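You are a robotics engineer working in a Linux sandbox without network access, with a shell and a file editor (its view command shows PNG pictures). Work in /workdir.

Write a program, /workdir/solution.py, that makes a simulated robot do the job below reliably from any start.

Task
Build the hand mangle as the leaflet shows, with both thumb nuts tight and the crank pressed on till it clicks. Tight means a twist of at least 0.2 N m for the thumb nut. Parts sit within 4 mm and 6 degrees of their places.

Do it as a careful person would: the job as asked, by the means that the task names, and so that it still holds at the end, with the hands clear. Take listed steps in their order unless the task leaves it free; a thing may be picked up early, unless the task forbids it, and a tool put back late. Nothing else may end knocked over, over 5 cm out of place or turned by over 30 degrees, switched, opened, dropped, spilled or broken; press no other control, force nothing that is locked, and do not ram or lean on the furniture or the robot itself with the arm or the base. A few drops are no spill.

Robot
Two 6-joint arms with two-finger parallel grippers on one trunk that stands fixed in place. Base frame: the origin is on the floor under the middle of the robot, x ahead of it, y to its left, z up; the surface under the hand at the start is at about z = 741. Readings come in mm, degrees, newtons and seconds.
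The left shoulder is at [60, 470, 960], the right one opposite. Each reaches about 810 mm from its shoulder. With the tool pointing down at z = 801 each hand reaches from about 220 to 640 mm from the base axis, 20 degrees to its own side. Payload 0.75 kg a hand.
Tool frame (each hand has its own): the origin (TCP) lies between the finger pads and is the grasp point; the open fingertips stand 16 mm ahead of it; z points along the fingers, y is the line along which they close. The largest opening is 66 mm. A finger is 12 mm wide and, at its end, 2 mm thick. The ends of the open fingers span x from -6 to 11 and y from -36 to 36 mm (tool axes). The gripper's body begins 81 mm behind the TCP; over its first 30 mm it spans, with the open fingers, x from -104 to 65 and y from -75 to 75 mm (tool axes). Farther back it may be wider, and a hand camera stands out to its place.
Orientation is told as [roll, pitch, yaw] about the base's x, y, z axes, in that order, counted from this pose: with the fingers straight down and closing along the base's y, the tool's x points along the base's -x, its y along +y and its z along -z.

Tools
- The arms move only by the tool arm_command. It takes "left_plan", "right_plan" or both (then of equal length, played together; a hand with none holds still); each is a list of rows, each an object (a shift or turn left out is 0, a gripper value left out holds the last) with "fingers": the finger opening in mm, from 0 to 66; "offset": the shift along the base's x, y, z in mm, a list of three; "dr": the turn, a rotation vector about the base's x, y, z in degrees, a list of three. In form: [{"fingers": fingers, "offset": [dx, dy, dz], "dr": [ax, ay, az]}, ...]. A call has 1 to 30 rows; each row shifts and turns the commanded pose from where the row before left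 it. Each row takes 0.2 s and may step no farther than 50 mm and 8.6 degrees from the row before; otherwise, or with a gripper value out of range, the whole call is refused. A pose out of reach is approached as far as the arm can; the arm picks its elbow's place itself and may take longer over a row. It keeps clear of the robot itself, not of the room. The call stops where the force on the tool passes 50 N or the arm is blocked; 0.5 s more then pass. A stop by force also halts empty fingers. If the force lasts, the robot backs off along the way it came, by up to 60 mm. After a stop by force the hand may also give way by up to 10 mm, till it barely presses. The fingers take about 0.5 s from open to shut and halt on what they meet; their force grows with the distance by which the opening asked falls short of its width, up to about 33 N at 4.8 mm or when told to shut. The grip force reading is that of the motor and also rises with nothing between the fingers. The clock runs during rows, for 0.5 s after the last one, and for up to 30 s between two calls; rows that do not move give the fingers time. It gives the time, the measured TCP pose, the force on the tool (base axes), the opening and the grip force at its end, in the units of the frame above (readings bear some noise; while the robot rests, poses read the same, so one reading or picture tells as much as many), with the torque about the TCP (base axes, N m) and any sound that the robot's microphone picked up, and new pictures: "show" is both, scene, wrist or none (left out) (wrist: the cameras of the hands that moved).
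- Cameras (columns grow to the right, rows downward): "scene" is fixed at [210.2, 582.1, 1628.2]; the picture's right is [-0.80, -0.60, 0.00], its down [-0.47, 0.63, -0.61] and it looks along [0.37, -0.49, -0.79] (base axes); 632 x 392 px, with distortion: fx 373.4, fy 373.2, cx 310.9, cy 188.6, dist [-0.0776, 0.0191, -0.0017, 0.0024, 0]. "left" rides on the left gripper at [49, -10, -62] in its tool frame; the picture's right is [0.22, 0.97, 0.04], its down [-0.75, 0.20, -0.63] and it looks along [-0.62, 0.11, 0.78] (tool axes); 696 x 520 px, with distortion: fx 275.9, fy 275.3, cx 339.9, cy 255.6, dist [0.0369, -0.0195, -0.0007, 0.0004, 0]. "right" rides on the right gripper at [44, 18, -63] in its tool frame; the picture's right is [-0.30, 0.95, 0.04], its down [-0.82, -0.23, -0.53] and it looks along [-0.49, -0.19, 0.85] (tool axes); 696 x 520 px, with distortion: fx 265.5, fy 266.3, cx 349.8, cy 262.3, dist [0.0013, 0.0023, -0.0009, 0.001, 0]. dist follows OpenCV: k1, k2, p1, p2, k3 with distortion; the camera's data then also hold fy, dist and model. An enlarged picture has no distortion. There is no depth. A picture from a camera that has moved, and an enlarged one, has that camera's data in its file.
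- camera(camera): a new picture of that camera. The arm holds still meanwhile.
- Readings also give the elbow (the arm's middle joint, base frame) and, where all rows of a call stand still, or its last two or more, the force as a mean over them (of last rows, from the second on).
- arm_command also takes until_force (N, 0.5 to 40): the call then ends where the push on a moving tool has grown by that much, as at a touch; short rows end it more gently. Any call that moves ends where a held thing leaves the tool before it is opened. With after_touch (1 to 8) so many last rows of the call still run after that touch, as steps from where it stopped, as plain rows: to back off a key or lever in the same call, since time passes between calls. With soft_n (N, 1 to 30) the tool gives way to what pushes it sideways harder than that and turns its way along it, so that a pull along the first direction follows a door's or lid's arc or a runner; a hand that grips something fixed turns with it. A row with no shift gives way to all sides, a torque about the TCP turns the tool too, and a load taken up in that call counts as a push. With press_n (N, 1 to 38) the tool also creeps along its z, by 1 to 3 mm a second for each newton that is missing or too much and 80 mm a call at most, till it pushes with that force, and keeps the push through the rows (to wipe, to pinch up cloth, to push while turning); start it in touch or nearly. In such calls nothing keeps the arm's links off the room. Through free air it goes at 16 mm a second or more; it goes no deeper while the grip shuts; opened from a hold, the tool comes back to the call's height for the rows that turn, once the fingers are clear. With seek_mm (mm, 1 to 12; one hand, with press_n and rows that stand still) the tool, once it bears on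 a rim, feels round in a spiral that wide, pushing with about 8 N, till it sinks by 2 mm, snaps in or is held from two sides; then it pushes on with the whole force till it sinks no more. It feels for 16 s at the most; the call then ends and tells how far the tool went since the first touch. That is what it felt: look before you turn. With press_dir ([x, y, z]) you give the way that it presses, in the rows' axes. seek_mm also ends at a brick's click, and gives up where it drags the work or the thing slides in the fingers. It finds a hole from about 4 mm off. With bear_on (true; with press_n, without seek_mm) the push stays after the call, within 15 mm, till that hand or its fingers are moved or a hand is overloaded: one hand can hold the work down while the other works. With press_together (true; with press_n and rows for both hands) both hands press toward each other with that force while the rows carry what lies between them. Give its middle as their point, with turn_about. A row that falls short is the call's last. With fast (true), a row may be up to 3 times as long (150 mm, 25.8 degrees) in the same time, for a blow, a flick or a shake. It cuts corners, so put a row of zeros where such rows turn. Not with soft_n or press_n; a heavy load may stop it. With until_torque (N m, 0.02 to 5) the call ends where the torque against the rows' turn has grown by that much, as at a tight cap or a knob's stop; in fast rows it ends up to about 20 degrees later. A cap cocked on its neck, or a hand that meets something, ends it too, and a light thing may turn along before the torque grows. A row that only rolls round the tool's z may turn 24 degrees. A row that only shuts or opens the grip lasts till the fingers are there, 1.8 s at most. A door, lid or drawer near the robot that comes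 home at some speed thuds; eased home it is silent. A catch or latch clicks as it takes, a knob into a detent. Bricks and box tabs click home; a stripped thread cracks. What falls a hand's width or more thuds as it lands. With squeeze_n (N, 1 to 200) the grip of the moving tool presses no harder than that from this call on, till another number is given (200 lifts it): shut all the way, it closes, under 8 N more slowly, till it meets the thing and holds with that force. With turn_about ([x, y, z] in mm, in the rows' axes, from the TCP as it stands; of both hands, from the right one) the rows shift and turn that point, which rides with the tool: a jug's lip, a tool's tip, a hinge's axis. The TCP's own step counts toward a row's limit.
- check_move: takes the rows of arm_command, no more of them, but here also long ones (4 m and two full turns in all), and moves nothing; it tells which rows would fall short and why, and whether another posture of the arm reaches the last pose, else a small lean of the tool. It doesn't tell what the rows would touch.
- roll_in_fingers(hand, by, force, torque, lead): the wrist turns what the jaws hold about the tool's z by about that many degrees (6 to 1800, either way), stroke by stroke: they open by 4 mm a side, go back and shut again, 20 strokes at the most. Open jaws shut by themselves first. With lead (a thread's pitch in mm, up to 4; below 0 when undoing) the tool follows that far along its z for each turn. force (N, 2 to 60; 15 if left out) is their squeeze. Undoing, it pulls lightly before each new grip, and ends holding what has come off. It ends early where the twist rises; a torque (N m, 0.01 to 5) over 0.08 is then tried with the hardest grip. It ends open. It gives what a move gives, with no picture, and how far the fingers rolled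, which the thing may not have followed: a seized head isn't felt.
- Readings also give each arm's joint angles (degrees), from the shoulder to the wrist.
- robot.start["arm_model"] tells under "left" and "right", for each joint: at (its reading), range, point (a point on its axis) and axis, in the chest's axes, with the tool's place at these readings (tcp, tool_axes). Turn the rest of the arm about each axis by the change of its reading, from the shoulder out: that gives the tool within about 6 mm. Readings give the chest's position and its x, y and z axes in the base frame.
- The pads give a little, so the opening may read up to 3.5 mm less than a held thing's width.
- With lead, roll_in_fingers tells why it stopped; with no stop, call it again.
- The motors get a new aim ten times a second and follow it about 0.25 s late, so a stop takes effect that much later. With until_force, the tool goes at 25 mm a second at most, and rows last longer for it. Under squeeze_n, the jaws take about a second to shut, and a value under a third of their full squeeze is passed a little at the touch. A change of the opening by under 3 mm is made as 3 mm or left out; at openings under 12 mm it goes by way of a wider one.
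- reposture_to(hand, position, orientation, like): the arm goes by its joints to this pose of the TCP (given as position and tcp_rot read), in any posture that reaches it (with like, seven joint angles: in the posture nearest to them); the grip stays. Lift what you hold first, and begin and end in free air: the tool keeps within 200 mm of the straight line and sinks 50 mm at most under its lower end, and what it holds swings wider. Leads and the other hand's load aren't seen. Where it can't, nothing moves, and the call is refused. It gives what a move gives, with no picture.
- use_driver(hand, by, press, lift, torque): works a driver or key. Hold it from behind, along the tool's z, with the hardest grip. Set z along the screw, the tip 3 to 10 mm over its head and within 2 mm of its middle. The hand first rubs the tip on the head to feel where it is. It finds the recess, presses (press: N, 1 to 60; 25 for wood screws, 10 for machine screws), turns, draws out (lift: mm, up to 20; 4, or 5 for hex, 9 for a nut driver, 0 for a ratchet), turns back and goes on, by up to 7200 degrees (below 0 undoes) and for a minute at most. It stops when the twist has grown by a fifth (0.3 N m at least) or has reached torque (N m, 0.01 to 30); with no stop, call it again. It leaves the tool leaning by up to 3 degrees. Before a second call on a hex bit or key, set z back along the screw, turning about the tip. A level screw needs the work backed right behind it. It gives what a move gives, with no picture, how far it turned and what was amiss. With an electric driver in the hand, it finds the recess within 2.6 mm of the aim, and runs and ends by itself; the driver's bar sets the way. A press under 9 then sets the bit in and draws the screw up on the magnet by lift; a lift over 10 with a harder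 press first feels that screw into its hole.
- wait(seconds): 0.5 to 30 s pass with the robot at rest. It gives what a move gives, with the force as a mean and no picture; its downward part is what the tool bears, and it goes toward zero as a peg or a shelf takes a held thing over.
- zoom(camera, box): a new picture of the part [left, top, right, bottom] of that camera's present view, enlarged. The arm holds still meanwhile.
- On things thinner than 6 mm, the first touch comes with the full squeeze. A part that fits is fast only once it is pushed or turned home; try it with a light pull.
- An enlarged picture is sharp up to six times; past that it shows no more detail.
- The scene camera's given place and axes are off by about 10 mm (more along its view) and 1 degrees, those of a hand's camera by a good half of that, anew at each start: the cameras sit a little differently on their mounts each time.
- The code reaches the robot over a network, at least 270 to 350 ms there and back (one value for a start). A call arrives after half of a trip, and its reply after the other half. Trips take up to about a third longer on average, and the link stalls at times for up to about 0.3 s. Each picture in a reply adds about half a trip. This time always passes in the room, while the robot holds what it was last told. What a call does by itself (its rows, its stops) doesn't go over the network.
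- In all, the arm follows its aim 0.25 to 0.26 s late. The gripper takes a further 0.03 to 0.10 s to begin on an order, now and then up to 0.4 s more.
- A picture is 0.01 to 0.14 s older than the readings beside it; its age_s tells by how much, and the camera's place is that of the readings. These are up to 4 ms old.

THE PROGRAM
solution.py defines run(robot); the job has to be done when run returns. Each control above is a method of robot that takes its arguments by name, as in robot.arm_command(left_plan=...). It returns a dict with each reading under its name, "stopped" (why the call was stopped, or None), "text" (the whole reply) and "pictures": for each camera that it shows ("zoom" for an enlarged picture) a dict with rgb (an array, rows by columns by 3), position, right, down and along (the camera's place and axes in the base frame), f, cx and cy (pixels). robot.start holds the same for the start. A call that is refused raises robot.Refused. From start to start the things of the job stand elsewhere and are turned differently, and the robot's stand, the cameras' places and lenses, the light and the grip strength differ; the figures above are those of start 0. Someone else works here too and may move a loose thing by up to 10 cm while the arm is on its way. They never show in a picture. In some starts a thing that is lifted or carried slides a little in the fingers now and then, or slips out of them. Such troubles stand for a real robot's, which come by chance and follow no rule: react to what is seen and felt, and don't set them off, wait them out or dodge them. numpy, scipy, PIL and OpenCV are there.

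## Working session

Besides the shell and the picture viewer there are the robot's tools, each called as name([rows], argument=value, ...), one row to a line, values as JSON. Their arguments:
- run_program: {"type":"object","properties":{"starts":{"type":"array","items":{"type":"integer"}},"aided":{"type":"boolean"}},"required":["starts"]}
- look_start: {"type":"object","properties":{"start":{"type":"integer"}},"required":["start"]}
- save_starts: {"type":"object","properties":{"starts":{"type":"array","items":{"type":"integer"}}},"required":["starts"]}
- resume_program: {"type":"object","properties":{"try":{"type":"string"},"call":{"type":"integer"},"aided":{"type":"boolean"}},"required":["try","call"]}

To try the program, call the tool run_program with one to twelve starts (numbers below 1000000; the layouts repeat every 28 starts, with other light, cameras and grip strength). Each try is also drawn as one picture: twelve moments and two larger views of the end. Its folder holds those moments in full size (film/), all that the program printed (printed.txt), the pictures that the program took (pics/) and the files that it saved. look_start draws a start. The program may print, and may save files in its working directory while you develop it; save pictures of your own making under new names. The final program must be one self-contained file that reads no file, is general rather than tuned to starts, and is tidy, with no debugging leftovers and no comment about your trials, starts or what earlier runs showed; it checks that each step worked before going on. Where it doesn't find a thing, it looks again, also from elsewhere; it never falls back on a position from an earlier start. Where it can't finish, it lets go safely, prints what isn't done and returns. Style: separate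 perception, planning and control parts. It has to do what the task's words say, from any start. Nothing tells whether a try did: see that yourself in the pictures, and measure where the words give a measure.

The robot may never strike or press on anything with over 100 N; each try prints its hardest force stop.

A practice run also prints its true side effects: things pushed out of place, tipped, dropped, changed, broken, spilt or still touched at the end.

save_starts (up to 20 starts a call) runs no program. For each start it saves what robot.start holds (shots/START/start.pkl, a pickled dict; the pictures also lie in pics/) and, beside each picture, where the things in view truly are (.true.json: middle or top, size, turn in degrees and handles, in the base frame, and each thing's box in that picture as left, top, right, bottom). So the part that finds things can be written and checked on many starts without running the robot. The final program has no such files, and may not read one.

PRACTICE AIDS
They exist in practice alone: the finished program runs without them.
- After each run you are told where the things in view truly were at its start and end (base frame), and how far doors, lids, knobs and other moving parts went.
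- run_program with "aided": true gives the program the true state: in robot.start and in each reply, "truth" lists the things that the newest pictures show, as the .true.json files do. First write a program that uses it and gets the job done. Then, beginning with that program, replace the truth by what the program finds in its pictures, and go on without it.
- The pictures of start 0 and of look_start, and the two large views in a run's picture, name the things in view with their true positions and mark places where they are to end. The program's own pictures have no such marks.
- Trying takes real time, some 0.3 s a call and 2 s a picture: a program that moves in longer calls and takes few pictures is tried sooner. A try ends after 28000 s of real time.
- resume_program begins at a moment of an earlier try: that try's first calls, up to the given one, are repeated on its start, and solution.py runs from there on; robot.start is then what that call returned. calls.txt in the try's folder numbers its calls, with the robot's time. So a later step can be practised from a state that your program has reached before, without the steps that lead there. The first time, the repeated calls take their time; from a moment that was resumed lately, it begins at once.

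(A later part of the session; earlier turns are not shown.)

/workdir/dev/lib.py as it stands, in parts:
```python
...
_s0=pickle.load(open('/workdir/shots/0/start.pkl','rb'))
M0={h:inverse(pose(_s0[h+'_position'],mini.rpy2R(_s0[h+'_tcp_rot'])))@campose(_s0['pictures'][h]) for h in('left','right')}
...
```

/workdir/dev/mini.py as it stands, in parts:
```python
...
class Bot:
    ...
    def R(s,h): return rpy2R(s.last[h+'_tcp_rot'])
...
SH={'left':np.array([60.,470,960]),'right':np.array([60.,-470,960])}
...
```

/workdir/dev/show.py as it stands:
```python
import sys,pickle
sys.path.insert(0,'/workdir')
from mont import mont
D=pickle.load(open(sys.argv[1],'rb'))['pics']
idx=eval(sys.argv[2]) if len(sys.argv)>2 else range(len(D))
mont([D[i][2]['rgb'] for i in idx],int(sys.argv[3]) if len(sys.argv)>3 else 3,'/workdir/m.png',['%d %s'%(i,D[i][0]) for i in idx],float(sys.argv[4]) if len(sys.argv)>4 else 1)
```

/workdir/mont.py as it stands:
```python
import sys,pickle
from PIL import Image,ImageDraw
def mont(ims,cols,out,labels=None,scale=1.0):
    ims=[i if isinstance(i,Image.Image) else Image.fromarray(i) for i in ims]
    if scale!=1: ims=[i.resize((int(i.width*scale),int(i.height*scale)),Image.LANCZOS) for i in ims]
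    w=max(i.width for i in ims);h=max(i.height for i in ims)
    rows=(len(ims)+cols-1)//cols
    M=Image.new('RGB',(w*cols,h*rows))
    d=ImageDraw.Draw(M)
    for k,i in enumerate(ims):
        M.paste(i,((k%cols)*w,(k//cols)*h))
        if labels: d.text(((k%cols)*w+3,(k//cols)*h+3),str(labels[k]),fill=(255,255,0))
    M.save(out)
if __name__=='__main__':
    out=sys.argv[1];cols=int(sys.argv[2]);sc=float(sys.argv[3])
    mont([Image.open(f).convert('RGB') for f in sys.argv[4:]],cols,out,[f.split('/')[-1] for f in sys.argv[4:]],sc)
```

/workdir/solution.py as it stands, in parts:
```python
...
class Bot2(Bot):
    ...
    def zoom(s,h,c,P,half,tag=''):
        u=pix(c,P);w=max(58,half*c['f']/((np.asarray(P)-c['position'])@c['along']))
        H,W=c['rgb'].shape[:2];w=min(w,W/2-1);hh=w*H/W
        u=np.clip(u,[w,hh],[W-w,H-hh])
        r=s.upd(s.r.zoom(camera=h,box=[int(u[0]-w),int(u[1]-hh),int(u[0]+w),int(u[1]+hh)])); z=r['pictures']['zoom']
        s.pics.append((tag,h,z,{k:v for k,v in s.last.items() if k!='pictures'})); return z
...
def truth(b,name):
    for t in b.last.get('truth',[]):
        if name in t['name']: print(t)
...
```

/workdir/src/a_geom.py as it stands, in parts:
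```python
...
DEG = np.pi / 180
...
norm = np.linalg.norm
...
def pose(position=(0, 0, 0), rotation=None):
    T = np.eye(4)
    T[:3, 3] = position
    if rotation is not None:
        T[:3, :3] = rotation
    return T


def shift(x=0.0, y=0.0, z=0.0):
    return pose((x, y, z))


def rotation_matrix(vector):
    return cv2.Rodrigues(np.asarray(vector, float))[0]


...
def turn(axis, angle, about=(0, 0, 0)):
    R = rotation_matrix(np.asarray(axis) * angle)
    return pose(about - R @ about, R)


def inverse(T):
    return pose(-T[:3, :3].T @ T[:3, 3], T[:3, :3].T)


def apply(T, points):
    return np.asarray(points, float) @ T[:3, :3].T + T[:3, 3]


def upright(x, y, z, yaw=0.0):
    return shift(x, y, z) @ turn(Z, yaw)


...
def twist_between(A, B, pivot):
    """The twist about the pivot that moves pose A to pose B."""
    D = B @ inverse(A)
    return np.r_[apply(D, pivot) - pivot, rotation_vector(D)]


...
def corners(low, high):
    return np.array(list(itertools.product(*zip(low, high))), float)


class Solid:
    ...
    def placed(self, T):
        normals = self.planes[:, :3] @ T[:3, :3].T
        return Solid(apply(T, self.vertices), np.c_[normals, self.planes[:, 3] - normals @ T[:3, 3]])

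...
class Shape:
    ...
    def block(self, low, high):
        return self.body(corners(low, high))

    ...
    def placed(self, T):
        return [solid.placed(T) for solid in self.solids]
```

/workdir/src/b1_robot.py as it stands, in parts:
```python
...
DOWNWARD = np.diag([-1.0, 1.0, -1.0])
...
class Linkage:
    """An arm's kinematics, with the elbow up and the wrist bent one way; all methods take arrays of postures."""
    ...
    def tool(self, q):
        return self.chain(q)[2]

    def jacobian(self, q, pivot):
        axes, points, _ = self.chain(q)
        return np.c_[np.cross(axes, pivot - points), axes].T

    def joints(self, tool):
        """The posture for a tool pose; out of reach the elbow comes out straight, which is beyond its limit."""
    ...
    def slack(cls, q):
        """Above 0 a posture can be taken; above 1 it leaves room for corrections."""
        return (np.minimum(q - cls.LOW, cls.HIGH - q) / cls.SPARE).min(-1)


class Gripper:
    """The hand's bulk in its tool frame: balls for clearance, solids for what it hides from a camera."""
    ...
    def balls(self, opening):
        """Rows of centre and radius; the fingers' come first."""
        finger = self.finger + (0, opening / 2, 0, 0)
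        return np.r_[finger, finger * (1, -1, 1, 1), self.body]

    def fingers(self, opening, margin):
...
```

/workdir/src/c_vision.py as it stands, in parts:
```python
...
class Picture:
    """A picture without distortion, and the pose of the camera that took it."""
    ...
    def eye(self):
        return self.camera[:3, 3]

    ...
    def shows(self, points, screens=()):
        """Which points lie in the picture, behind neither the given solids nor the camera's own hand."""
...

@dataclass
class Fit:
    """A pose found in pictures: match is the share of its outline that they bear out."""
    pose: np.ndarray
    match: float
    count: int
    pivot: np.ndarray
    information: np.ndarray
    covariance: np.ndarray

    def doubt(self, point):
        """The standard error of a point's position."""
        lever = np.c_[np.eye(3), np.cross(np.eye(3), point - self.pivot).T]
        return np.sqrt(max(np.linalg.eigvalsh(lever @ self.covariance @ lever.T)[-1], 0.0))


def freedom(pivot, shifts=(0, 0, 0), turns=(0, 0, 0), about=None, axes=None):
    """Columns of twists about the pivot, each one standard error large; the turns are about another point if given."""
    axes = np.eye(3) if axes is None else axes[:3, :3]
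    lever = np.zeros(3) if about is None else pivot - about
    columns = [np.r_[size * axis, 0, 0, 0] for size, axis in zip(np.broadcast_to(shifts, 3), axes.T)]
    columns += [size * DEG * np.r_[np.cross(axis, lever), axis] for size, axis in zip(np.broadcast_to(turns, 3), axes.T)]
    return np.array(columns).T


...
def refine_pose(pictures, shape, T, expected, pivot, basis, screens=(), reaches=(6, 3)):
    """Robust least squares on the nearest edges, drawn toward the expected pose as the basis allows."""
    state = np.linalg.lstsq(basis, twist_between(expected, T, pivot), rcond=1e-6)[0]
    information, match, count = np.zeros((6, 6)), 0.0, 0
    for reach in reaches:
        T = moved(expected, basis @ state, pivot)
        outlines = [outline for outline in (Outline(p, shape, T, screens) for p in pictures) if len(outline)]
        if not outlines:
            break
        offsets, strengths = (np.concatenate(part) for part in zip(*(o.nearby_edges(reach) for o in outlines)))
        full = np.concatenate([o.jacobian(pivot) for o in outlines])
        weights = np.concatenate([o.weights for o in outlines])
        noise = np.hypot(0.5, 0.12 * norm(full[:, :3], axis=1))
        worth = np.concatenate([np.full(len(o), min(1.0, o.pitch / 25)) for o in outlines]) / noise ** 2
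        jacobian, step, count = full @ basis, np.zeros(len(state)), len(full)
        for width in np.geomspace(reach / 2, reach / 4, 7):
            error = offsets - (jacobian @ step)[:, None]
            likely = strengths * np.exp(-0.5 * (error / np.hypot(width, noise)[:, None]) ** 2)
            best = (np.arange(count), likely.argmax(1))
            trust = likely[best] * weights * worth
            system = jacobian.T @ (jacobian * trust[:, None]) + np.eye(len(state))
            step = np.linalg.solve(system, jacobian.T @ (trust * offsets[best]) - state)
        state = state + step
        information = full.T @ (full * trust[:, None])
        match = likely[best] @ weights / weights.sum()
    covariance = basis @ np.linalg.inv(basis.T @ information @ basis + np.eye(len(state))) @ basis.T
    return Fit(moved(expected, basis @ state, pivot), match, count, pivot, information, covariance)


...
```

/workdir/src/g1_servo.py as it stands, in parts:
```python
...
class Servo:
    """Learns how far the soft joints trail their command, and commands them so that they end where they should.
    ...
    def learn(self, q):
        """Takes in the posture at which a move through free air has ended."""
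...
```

```bash
cd /workdir && cat >> src/b1_robot.py <<'EOF'


def leaning(x, y, z, bearing, tilt, roll=0):
    """A tool pose with the fingers tilted from straight down toward a bearing (degrees)."""
    return shift(x, y, z) @ turn(Z, bearing * DEG) @ turn(Y, -tilt * DEG) @ pose(rotation=DOWNWARD) @ turn(Z, roll * DEG)
EOF
cat > dev/pick_survey.py <<'EOF'
from lib import *
import itertools
rng=np.random.default_rng(0)
G=np.array([(x,y,760) for x in range(200,790,40) for y in range(-620,580,40)],float);W=np.where(G[:,1]<70,1,.45)*np.where(G[:,0]>700,.6,1)
BS=[upright(527,-15,741,-92*DEG),upright(584,-58,741,-107*DEG),upright(482,-149,741,-108*DEG),upright(557,55,741,-96*DEG)]
BP=corners((-140,-60,10),(140,60,50))
prevcov=np.zeros((len(G),4))
for h,N in(('right',8),('left',7)):
    s=1 if h=='left' else -1;lk=Linkage(mini.SH[h]);M=M0[h];gr=Gripper(M);B=gr.balls(66);scr=[f.placed(inverse(M)) for f in gr.fingers(66,4)]
    def JJ(q,pv):
        T=lk.tool(q)@M;R=T[:3,:3];return np.c_[lk.jacobian(q,pv),np.r_[R,np.zeros((3,3))],np.r_[np.cross(R.T,pv-T[:3,3]).T,R]]
    C=[]
    while len(C)<1500:
        v=(10*rng.integers(24,62),s*10*rng.integers(0,58),10*rng.integers(103,113),10*rng.integers(-18,18),5*rng.integers(0,11),10*rng.integers(-18,18))
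        T=leaning(*v);q=lk.joints(T)
        if lk.slack(q)<1.3 or abs(q[5])>2.1 or abs(q[3])>1.4: continue
        P=apply(T,B[:,:3])
        if (P[:,2]-B[:,3]).min()<1012 or P[:,0].max()>610 or P[:,0].min()<170: continue
        p=Picture({**_s0['pictures'][h],'dist':0},T@M,scr);d=p.eye-G;r=norm(d,axis=1)
        w=p.shows(G)*np.minimum(1,420/r)*(d[:,2]/r)**1.5;a=np.arctan2(d[:,1],d[:,0]);k=np.minimum(1,norm(d[:,:2],axis=1)/r*2.5)
        cov=w[:,None]*(1+k[:,None]*np.cos(a[:,None]-np.arange(4)*np.pi/2))**2/4
        I=[]
        for b in BS:
            pv=b[:3,3];vis=p.shows(apply(b,BP)).mean();Jb=np.eye(6)[:,[0,1,2,5]];H=np.c_[-JJ(q,pv),Jb];Jt=JJ(q,pv)[:,6:]
            S=Jt@np.diag([.8**2]*3+[(.15*DEG)**2]*3)@Jt.T+np.diag([.5**2]*3+[(.25*DEG)**2]*3)*(norm(p.eye-pv)/400)**4
            I.append(H.T@np.linalg.solve(S,H)*(vis>=.6)*vis)
        C.append((v,q,cov,np.array(I)))
    Wq=[]
    while len(Wq)<60:
        T=leaning(rng.uniform(280,620),s*rng.uniform(-100,450),rng.uniform(760,950),rng.uniform(-180,180),rng.uniform(0,50),rng.uniform(-180,180));q=lk.joints(T)
        if lk.slack(q)>1: Wq.append(np.r_[np.c_[JJ(q,T[:3,3]),-np.eye(6)[:,[0,1,2]],np.zeros(6)]*np.array([1,1,1,150,150,150])[:,None],np.eye(16)[6:9]*1.5])
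    Wm=sum(j.T@j for j in Wq)/60;P0=np.diag(1/np.r_[[3*DEG]*6,4,4,4,[.5*DEG]*3,100,100,10,1]**2)
    CV=np.array([c[2] for c in C]);II=np.array([c[3] for c in C]);sel=[]
    for it in range(N*3):
        if len(sel)==N: sel.pop(0)
        cv=np.log(.3+np.sqrt(prevcov+CV[sel].sum(0)+CV).sum(2))@W/W.sum()
        e=np.sqrt(np.einsum('abij,ji->ab',np.linalg.inv(P0+II[sel].sum(0)+II),Wm).mean(1))
        k=np.argmax(cv*2.5-np.log(e));sel.append(k)
    prevcov+=CV[sel].sum(0);print(h,cv[k],e[k],np.sqrt(np.diag(np.linalg.inv(P0+II[sel].sum(0)[0]))))
    home=lk.joints(leaning(300,s*450,1060,0,0))
    best=min(itertools.permutations(sel),key=lambda o:np.abs(np.diff([home]+[C[k][1] for k in o]+[home],axis=0)).max(1).sum())
    for k in best: print(tuple(map(int,C[k][0])),(C[k][1]/DEG).round(0),(C[k][3][:,0,0]>0).sum())
EOF
cd dev && time python3 pick_survey.py
```

```text
Traceback (most recent call last):
  File "/workdir/dev/pick_survey.py", line 19, in <module>
    p=Picture({**_s0['pictures'][h],'dist':0},T@M,scr);d=p.eye-G;r=norm(d,axis=1)
                 ^^^
NameError: name '_s0' is not defined

real	0m0.357s
user	0m0.488s
sys	0m0.028s
```

```bash
cd /workdir/dev && sed -i 's/^import itertools$/from lib import _s0/' pick_survey.py && time python3 pick_survey.py
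```

```text
right 1.3349978624800303 16.89146580884682 [ 0.05  0.01  0.01  0.    0.01  0.01  1.42  1.15  2.6   0.    0.01  0.01 22.57 23.16  4.11  0.05]
(450, -560, 1100, -180, 0, 90) [ -13.    9.   71.    0.  100. -103.] 4
(290, -490, 1070, -140, 5, 130) [ -2. -22. 110.  -3.  95. -92.] 4
(340, -340, 1080, -80, 10, -170) [ 31.  -8.  95.  -9.  96. -60.] 4
(280, -210, 1080, -80, 10, -160) [ 54.   1.  86.  -7. 100. -27.] 4
(560, -170, 1100, 60, 30, 140) [ 25.  33.  39.  17.  83. 107.] 4
(510, -230, 1090, 70, 25, 160) [ 21.  19.  62.  19.  82. 111.] 3
(530, -80, 1090, 70, 50, 160) [ 31.  26.  61.  36.  56. 110.] 3
(290, -40, 1090, 50, 30, 70) [65.  6. 82. -8. 63. 87.] 3
left 1.6398862860959644 19.57102435978193 [ 0.05  0.01  0.01  0.    0.01  0.01  1.39  1.27  2.62  0.    0.01  0.01 23.99 23.11  3.63  0.05]
(410, 220, 1120, 40, 35, 150) [-51.  12.  70.  35.  97.  64.] 4
(470, 100, 1060, -10, 30, 150) [-49.  23.  63.  19.  71. 109.] 4
(460, 370, 1100, 40, 25, 150) [-25.   2.  84.  23.  84.  85.] 4
(400, 460, 1120, 100, 5, -160) [ -5.  -2.  81.   5. 102.  96.] 4
(260, 430, 1120, 100, 10, -180) [-20. -25. 104.   9. 106.  62.] 4
(380, 120, 1090, -110, 45, -120) [-31.  13.  78. -45.  82. -37.] 4
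(500, 130, 1100, -100, 50, 170) [ -22.   31.   51.  -49.   86. -114.] 3
real	0m8.900s
user	0m10.733s
sys	0m0.200s
```

```bash
cd /workdir/dev && sed -i 's/np.r_\[\[3\*DEG\]\*6,4,4,4/np.r_[.1*DEG,[3*DEG]*5,1,1,1/; s/cv\*2.5-np.log(e)/cv*1.6-np.log(e)/' pick_survey.py && time python3 pick_survey.py; cd ..; python3 dev/show.py runs/008_start0/data.pkl "range(len(D))" 3 0.9; cat dev/fing0.py | head -30
```

```text
right 1.2694346838106942 2.86081055044576 [0.   0.   0.01 0.   0.   0.01 0.72 0.67 0.85 0.   0.   0.01 1.33 1.22 2.   0.  ]
(440, 0, 1040, 100, 40, 150) [40. 38. 46. 35. 76. 88.] 3
(560, -170, 1100, 60, 30, 140) [ 25.  33.  39.  17.  83. 107.] 4
(520, -230, 1040, 110, 50, -160) [ 11.  35.  55.  50.  97. 104.] 4
(400, -270, 1050, 60, 50, -170) [ 14. -14. 121.  50.  46. 117.] 4
(390, -140, 1060, -10, 30, -20) [ 56.  11.  80. -28.  77.  50.] 4
(450, -560, 1100, -180, 0, 90) [ -13.    9.   71.    0.  100. -103.] 4
(290, -490, 1070, -140, 5, 130) [ -2. -22. 110.  -3.  95. -92.] 4
(350, -100, 1070, -30, 35, 170) [ 66.  22.  64. -35.  96. -97.] 4
left 1.5530939764016907 3.0248191052332407 [0.   0.01 0.01 0.   0.   0.01 0.76 0.71 0.86 0.   0.01 0.01 1.47 1.31 2.02 0.  ]
(380, 120, 1030, 60, 25, 170) [-57.  31.  54.  23. 106.  57.] 4
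(500, 140, 1040, 30, 40, 140) [-50.  33.  54.  39.  86.  59.] 4
(500, 480, 1060, 110, 5, -150) [ -1.  18.  66.   5.  98. 100.] 4
(290, 430, 1100, -80, 50, -110) [ 29. -24. 120. -48. 100.  -3.] 4
(390, 130, 1050, -100, 45, -120) [-30.  10.  90. -46.  69. -37.] 4
(480, 190, 1080, -90, 50, 170) [ -17.   16.   79.  -50.   74. -107.] 4
(350, 0, 1030, -30, 40, 0) [-66.  17.  81.  29.  51. -49.] 4
from lib import *
import mini
from scipy.optimize import least_squares
D=pickle.load(open('../runs/008_start0/data.pkl','rb'))['pics']
s=pickle.load(open('../shots/0/start.pkl','rb'))
M=inverse(pose(s['right_position'],mini.rpy2R(s['right_tcp_rot'])))@campose(s['pictures']['right'])
print(M)
pic=Picture(D[0][2],M)
O=[(66,(0,0),-1,dict(A=(363,376),C=(357,376),B=(380,406),D=(344,441),K1=(145,550),K2=(80,557),E=(162,627))),
(66,(0,0),1,dict(A=(627,306),B=(629,341),C=(637,304),D=(663,371),K1=(862,434),E=(885,548))),
(30,(974,0),-1,dict(A=(1400,358),B=(1415,383),D=(1391,423),K1=(1226,541),K2=(1130,548),E=(1257,612))),
(30,(974,0),1,dict(A=(1522,327),B=(1534,366),C=(1528,327),D=(1561,405),K1=(1613,472),K2=(1815,418),E=(1640,583))),
(14,(0,728),-1,dict(A=(457,1079),B=(469,1102),D=(452,1146),K1=(318,1252),K2=(215,1248),E=(345,1330))),
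(14,(0,728),1,dict(A=(515,1063),K1=(553,1222),K2=(745,1165))),
(0,(974,728),-1,dict(A=(1458,1071),K2=(1230,1245),K1=(1340,1242))),(0,(974,728),1,dict(K2=(1632,1183),K1=(1445,1240)))]
K=['A','B','C','D','K1','K2','E']
def res(x):
    r=[];pic.camera=moved(M,x[-6:]*[1,1,1,DEG,DEG,DEG],M[:3,3])
    for w,off,sg,o in O:
        for k,u in o.items():
            p=x[3*K.index(k):][:3]+[0,w/2,0];p=p*[1,sg,1]
            r+=list(pic.pixels(p)-(np.array(u)-off)/1.4)
    return np.r_[r,x[-6:]/[.1,5,.1,.6,.6,.6]]
s=least_squares(res,np.r_[np.tile([5,0,0],7),np.zeros(6)],loss='soft_l1')
for k in K: print(k,s.x[3*K.index(k):][:3])
print(s.x[-6:],s.fun.std());res(s.x)
for w,off,sg,u in [(66,(0,0),-1,(292,727)),(66,(0,0),1,(833,727)),(30,(974,0),-1,(1372,727)),(14,(0,728),-1,(447,1455)),(66,(0,0),-1,(258,727)),(66,(0,0),1,(868,727))]:
    r=pic.rays((np.array(u)-off)/1.4);print(pic.eye+r*(sg*(w/2+s.x[4])-pic.eye[1])/r[1])
real	0m8.518s
user	0m10.356s
sys	0m0.207s
```

View /workdir/m.png

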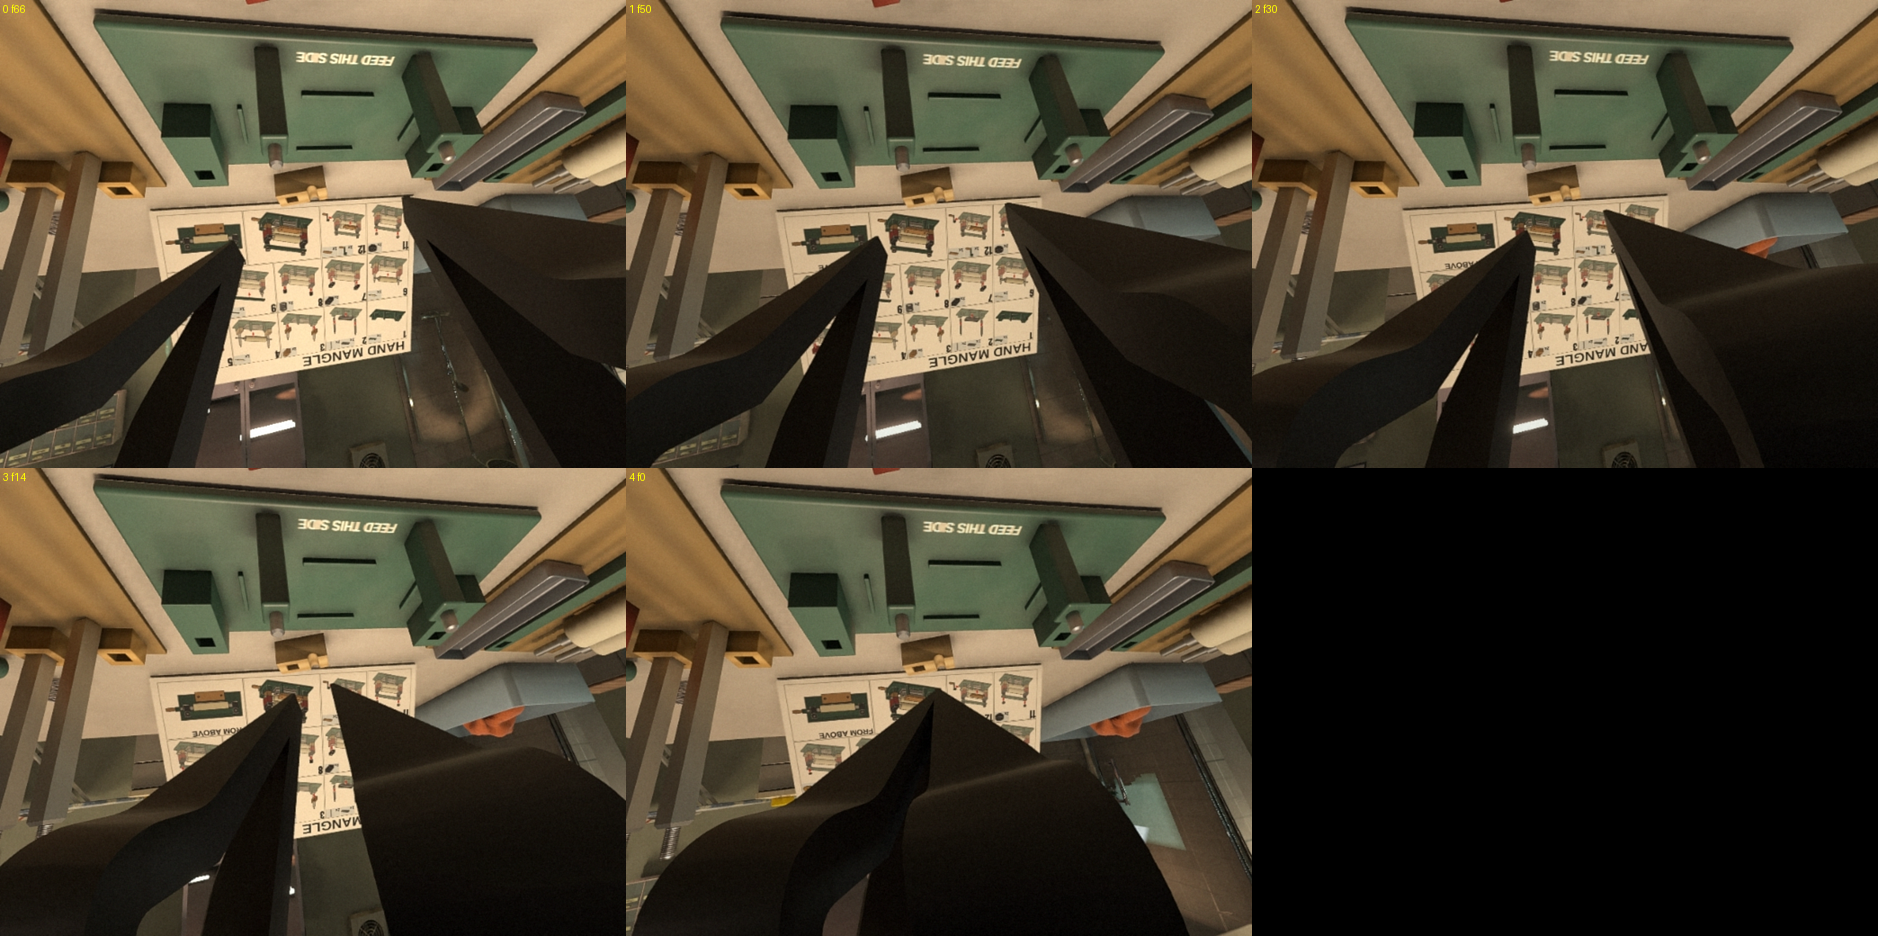

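```bash
cd /workdir && cat > src/d_estimate.py <<'EOF'
# =============================================================================
# Perception: one joint estimate of the arms, the cameras and the things
# =============================================================================

def twist_map(T, pivot):
    """The matrix that turns a twist in a pose's own axes into one about the pivot."""
    R = T[:3, :3]
    return np.block([[R, np.cross(R.T, pivot - T[:3, 3]).T], [np.zeros((3, 3)), R]])


def errors(shifts=0.0, turns=0.0):
    """Six standard errors, from mm and degrees."""
    return np.r_[np.broadcast_to(shifts, 3), DEG * np.broadcast_to(turns, 3)]


class Frame:
    """An uncertain pose, held relative to a parent frame."""

    def __init__(self, parent, local):
        self.parent, self.local = parent, local
        self.index = None

    @property
    def pose(self):
        return self.local if self.parent is None else self.parent.pose @ self.local

    def lever(self, pivot):
        return twist_map(self.pose, pivot)

    def correct(self, error):
        self.local = self.local @ pose(error[:3], rotation_matrix(error[3:]))


class Joints(Frame):
    """The end of an arm, uncertain by the offsets of its joints' readings."""

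    def __init__(self, linkage, reading):
        super().__init__(None, None)
        self.linkage, self.reading, self.offsets = linkage, reading, np.zeros(6)

    @property
    def pose(self):
        return self.linkage.tool(self.reading + self.offsets)

    def lever(self, pivot):
        return self.linkage.jacobian(self.reading + self.offsets, pivot)

    def correct(self, error):
        self.offsets = self.offsets + error


class Estimate:
    """A tree of frames with one covariance: an error-state Kalman filter."""

    def __init__(self):
        self.frames, self.covariance = [], np.zeros((0, 0))

    def add(self, frame, doubt):
        frame.index = slice(6 * len(self.frames), 6 * len(self.frames) + 6)
        self.frames.append(frame)
        self.covariance = block_diag(self.covariance, np.diag(doubt ** 2))
        return frame

    def _lever(self, frame, viewer, pivot):
        """How the state moves a frame against a viewer, as a twist about the pivot."""
        lever = np.zeros((6, len(self.covariance)))
        for sign, link in ((1, frame), (-1, viewer)):
            while link is not None:
                lever[:, link.index] += sign * link.lever(pivot)
                link = link.parent
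        return lever

    def freedom(self, frame, viewer, pivot):
        """Columns of twists, each one standard error large, by which a frame may lie off as the viewer sees it."""
        lever = self._lever(frame, viewer, pivot)
        return np.linalg.cholesky(lever @ self.covariance @ lever.T + np.diag(errors(0.3, 0.2) ** 2))

    def absorb(self, frame, viewer, fit, floor):
        """Takes in a fit of a frame as seen from the viewer; floor is its least error."""
        lever = self._lever(frame, viewer, fit.pivot)
        surprise = fit.information @ twist_between(frame.pose, fit.pose, fit.pivot) + fit.gradient
        spread = lever @ self.covariance @ lever.T + np.diag(floor ** 2)
        gain = self.covariance @ lever.T @ np.linalg.inv(np.eye(6) + fit.information @ spread)
        self.covariance = self.covariance - gain @ fit.information @ lever @ self.covariance
        self.covariance = (self.covariance + self.covariance.T) / 2
        for other, error in zip(self.frames, (gain @ surprise).reshape(-1, 6)):
            other.correct(error)

    def fade(self, frame, keep, doubt):
        """Keeps a share of what is known of a frame's own error, and makes the rest up to the doubt."""
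        self.covariance[frame.index] *= keep
        self.covariance[:, frame.index] *= keep
        self.covariance[frame.index, frame.index] += (1 - keep ** 2) * np.diag(doubt ** 2)

    def loosen(self, frame, pivot, basis):
        """Allows for the frame having moved by these twists about the pivot."""
        own = np.linalg.solve(frame.lever(pivot), basis)
        self.covariance[frame.index, frame.index] += own @ own.T

    def hand_over(self, frame, parent):
        """From now on the frame moves with another parent."""
        T = frame.pose
        change = np.eye(len(self.covariance))
        change[frame.index] = np.linalg.solve(frame.lever(T[:3, 3]), self._lever(frame, parent, T[:3, 3]))
        self.covariance = change @ self.covariance @ change.T
        frame.parent, frame.local = parent, inverse(parent.pose) @ T
EOF
python3 - <<'EOF'
import re
s=open('/workdir/src/c_vision.py').read()
a=s.index('@dataclass\nclass Fit');b=s.index('def freedom')
s=s[:a]+'''@dataclass
class Fit:
    """A pose found in pictures, and their evidence on a further twist about the pivot.

    match is the share of the shape's outline that the pictures bear out, count the number of points on it.
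    """
    pose: np.ndarray
    pivot: np.ndarray
    information: np.ndarray
    gradient: np.ndarray = 0.0
    match: float = 1.0
    count: int = 0

    def placed(self, T):
        R = block_diag(T[:3, :3], T[:3, :3])
        return Fit(T @ self.pose, apply(T, self.pivot), R @ self.information @ R.T, R @ self.gradient, self.match, self.count)


'''+s[b:]
s=s.replace("information, match, count = np.zeros((6, 6)), 0.0, 0","information, gradient, match, count = np.zeros((6, 6)), np.zeros(6), 0.0, 0")
s=s.replace("        match = likely[best] @ weights","        gradient = full.T @ (trust * (offsets[best] - jacobian @ step))\n        match = likely[best] @ weights")
s=s.replace("    covariance = basis @ np.linalg.inv(basis.T @ information @ basis + np.eye(len(state))) @ basis.T\n","")
s=s.replace("pivot), match, count, pivot, information, covariance)","pivot), pivot, information, gradient, match, count)")
open('/workdir/src/c_vision.py','w').write(s)
EOF
cat > /tmp/run.py <<'EOF'
import pickle
SURVEY={'right':[(290,-490,1070,-140,5,130),(450,-560,1100,-180,0,90),(350,-100,1070,-30,35,170),(390,-140,1060,-10,30,-20),(440,0,1040,100,40,150),(560,-170,1100,60,30,140),(520,-230,1040,110,50,-160),(400,-270,1050,60,50,-170),(340,-340,1080,-80,10,-170)],
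'left':[(500,480,1060,110,5,-150),(500,140,1040,30,40,140),(380,120,1030,60,25,170),(350,0,1030,-30,40,0),(390,130,1050,-100,45,-120),(480,190,1080,-90,50,170),(290,430,1100,-80,50,-110)]}
def run(robot):
    np.set_printoptions(suppress=True,precision=1)
    last=dict(robot.start);log=[];truth=[]
    lk={h:Linkage(np.add(last['arm_model'][h]['point'][1],last['chest position'])) for h in SURVEY}
    rd=lambda h:lk[h].joints(pose(last[h+'_position'],Rotation.from_euler('xyz',last[h+'_tcp_rot'],degrees=True).as_matrix()@DOWNWARD))
    sv={h:Servo(lk[h],rd(h)) for h in SURVEY}
    def go(h,v):
        a,b=sv[h].aim,lk[h].joints(leaning(*v))
        for n in range(2,99):
            Q=np.linspace(a,b,n);T=lk[h].tool(Q);tw=np.array([twist_between(A,B,A[:3,3]) for A,B in zip(T,T[1:])])
            if norm(tw[:,:3],axis=1).max()<46 and norm(tw[:,3:],axis=1).max()<8*DEG: break
        rows=sv[h].rows(Q[1:])
        for i in range(0,len(rows),30): last.update(robot.arm_command(**{h+'_plan':rows[i:i+30]}))
        print(h,v,twist_between(T[-1],lk[h].tool(rd(h)),T[-1,:3,3])*[1,1,1,57,57,57],last['stopped'],last['time_s']);sv[h].learn(rd(h))
    def pic(h,box=None):
        r=robot.zoom(camera=h,box=box) if box else robot.camera(camera=h);c=dict(r['pictures']['zoom' if box else h])
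        truth.append((r['time_s'],r['truth']))
        c['jpg']=cv2.imencode('.jpg',c.pop('rgb')[...,::-1],[cv2.IMWRITE_JPEG_QUALITY,97,cv2.IMWRITE_JPEG_SAMPLING_FACTOR,cv2.IMWRITE_JPEG_SAMPLING_FACTOR_444])[1];return c
    go('left',(280,500,1100,0,0));go('right',(280,-500,1100,0,0))
    log.append(('scene',[pic('scene')]))
    for h in SURVEY:
        for v in SURVEY[h]:
            go(h,v);log.append((h,[pic(h),pic(h,[0,0,368,275]),pic(h,[328,0,696,275])]))
        go(h,(280,500 if h=='left' else -500,1100,0,0))
    pickle.dump(dict(log=log,truth=truth,start=robot.start),open('data.pkl','wb'))
EOF
cat src/a_geom.py src/b1_robot.py src/g1_servo.py /tmp/run.py > solution.py
```

```text
(no output)
```

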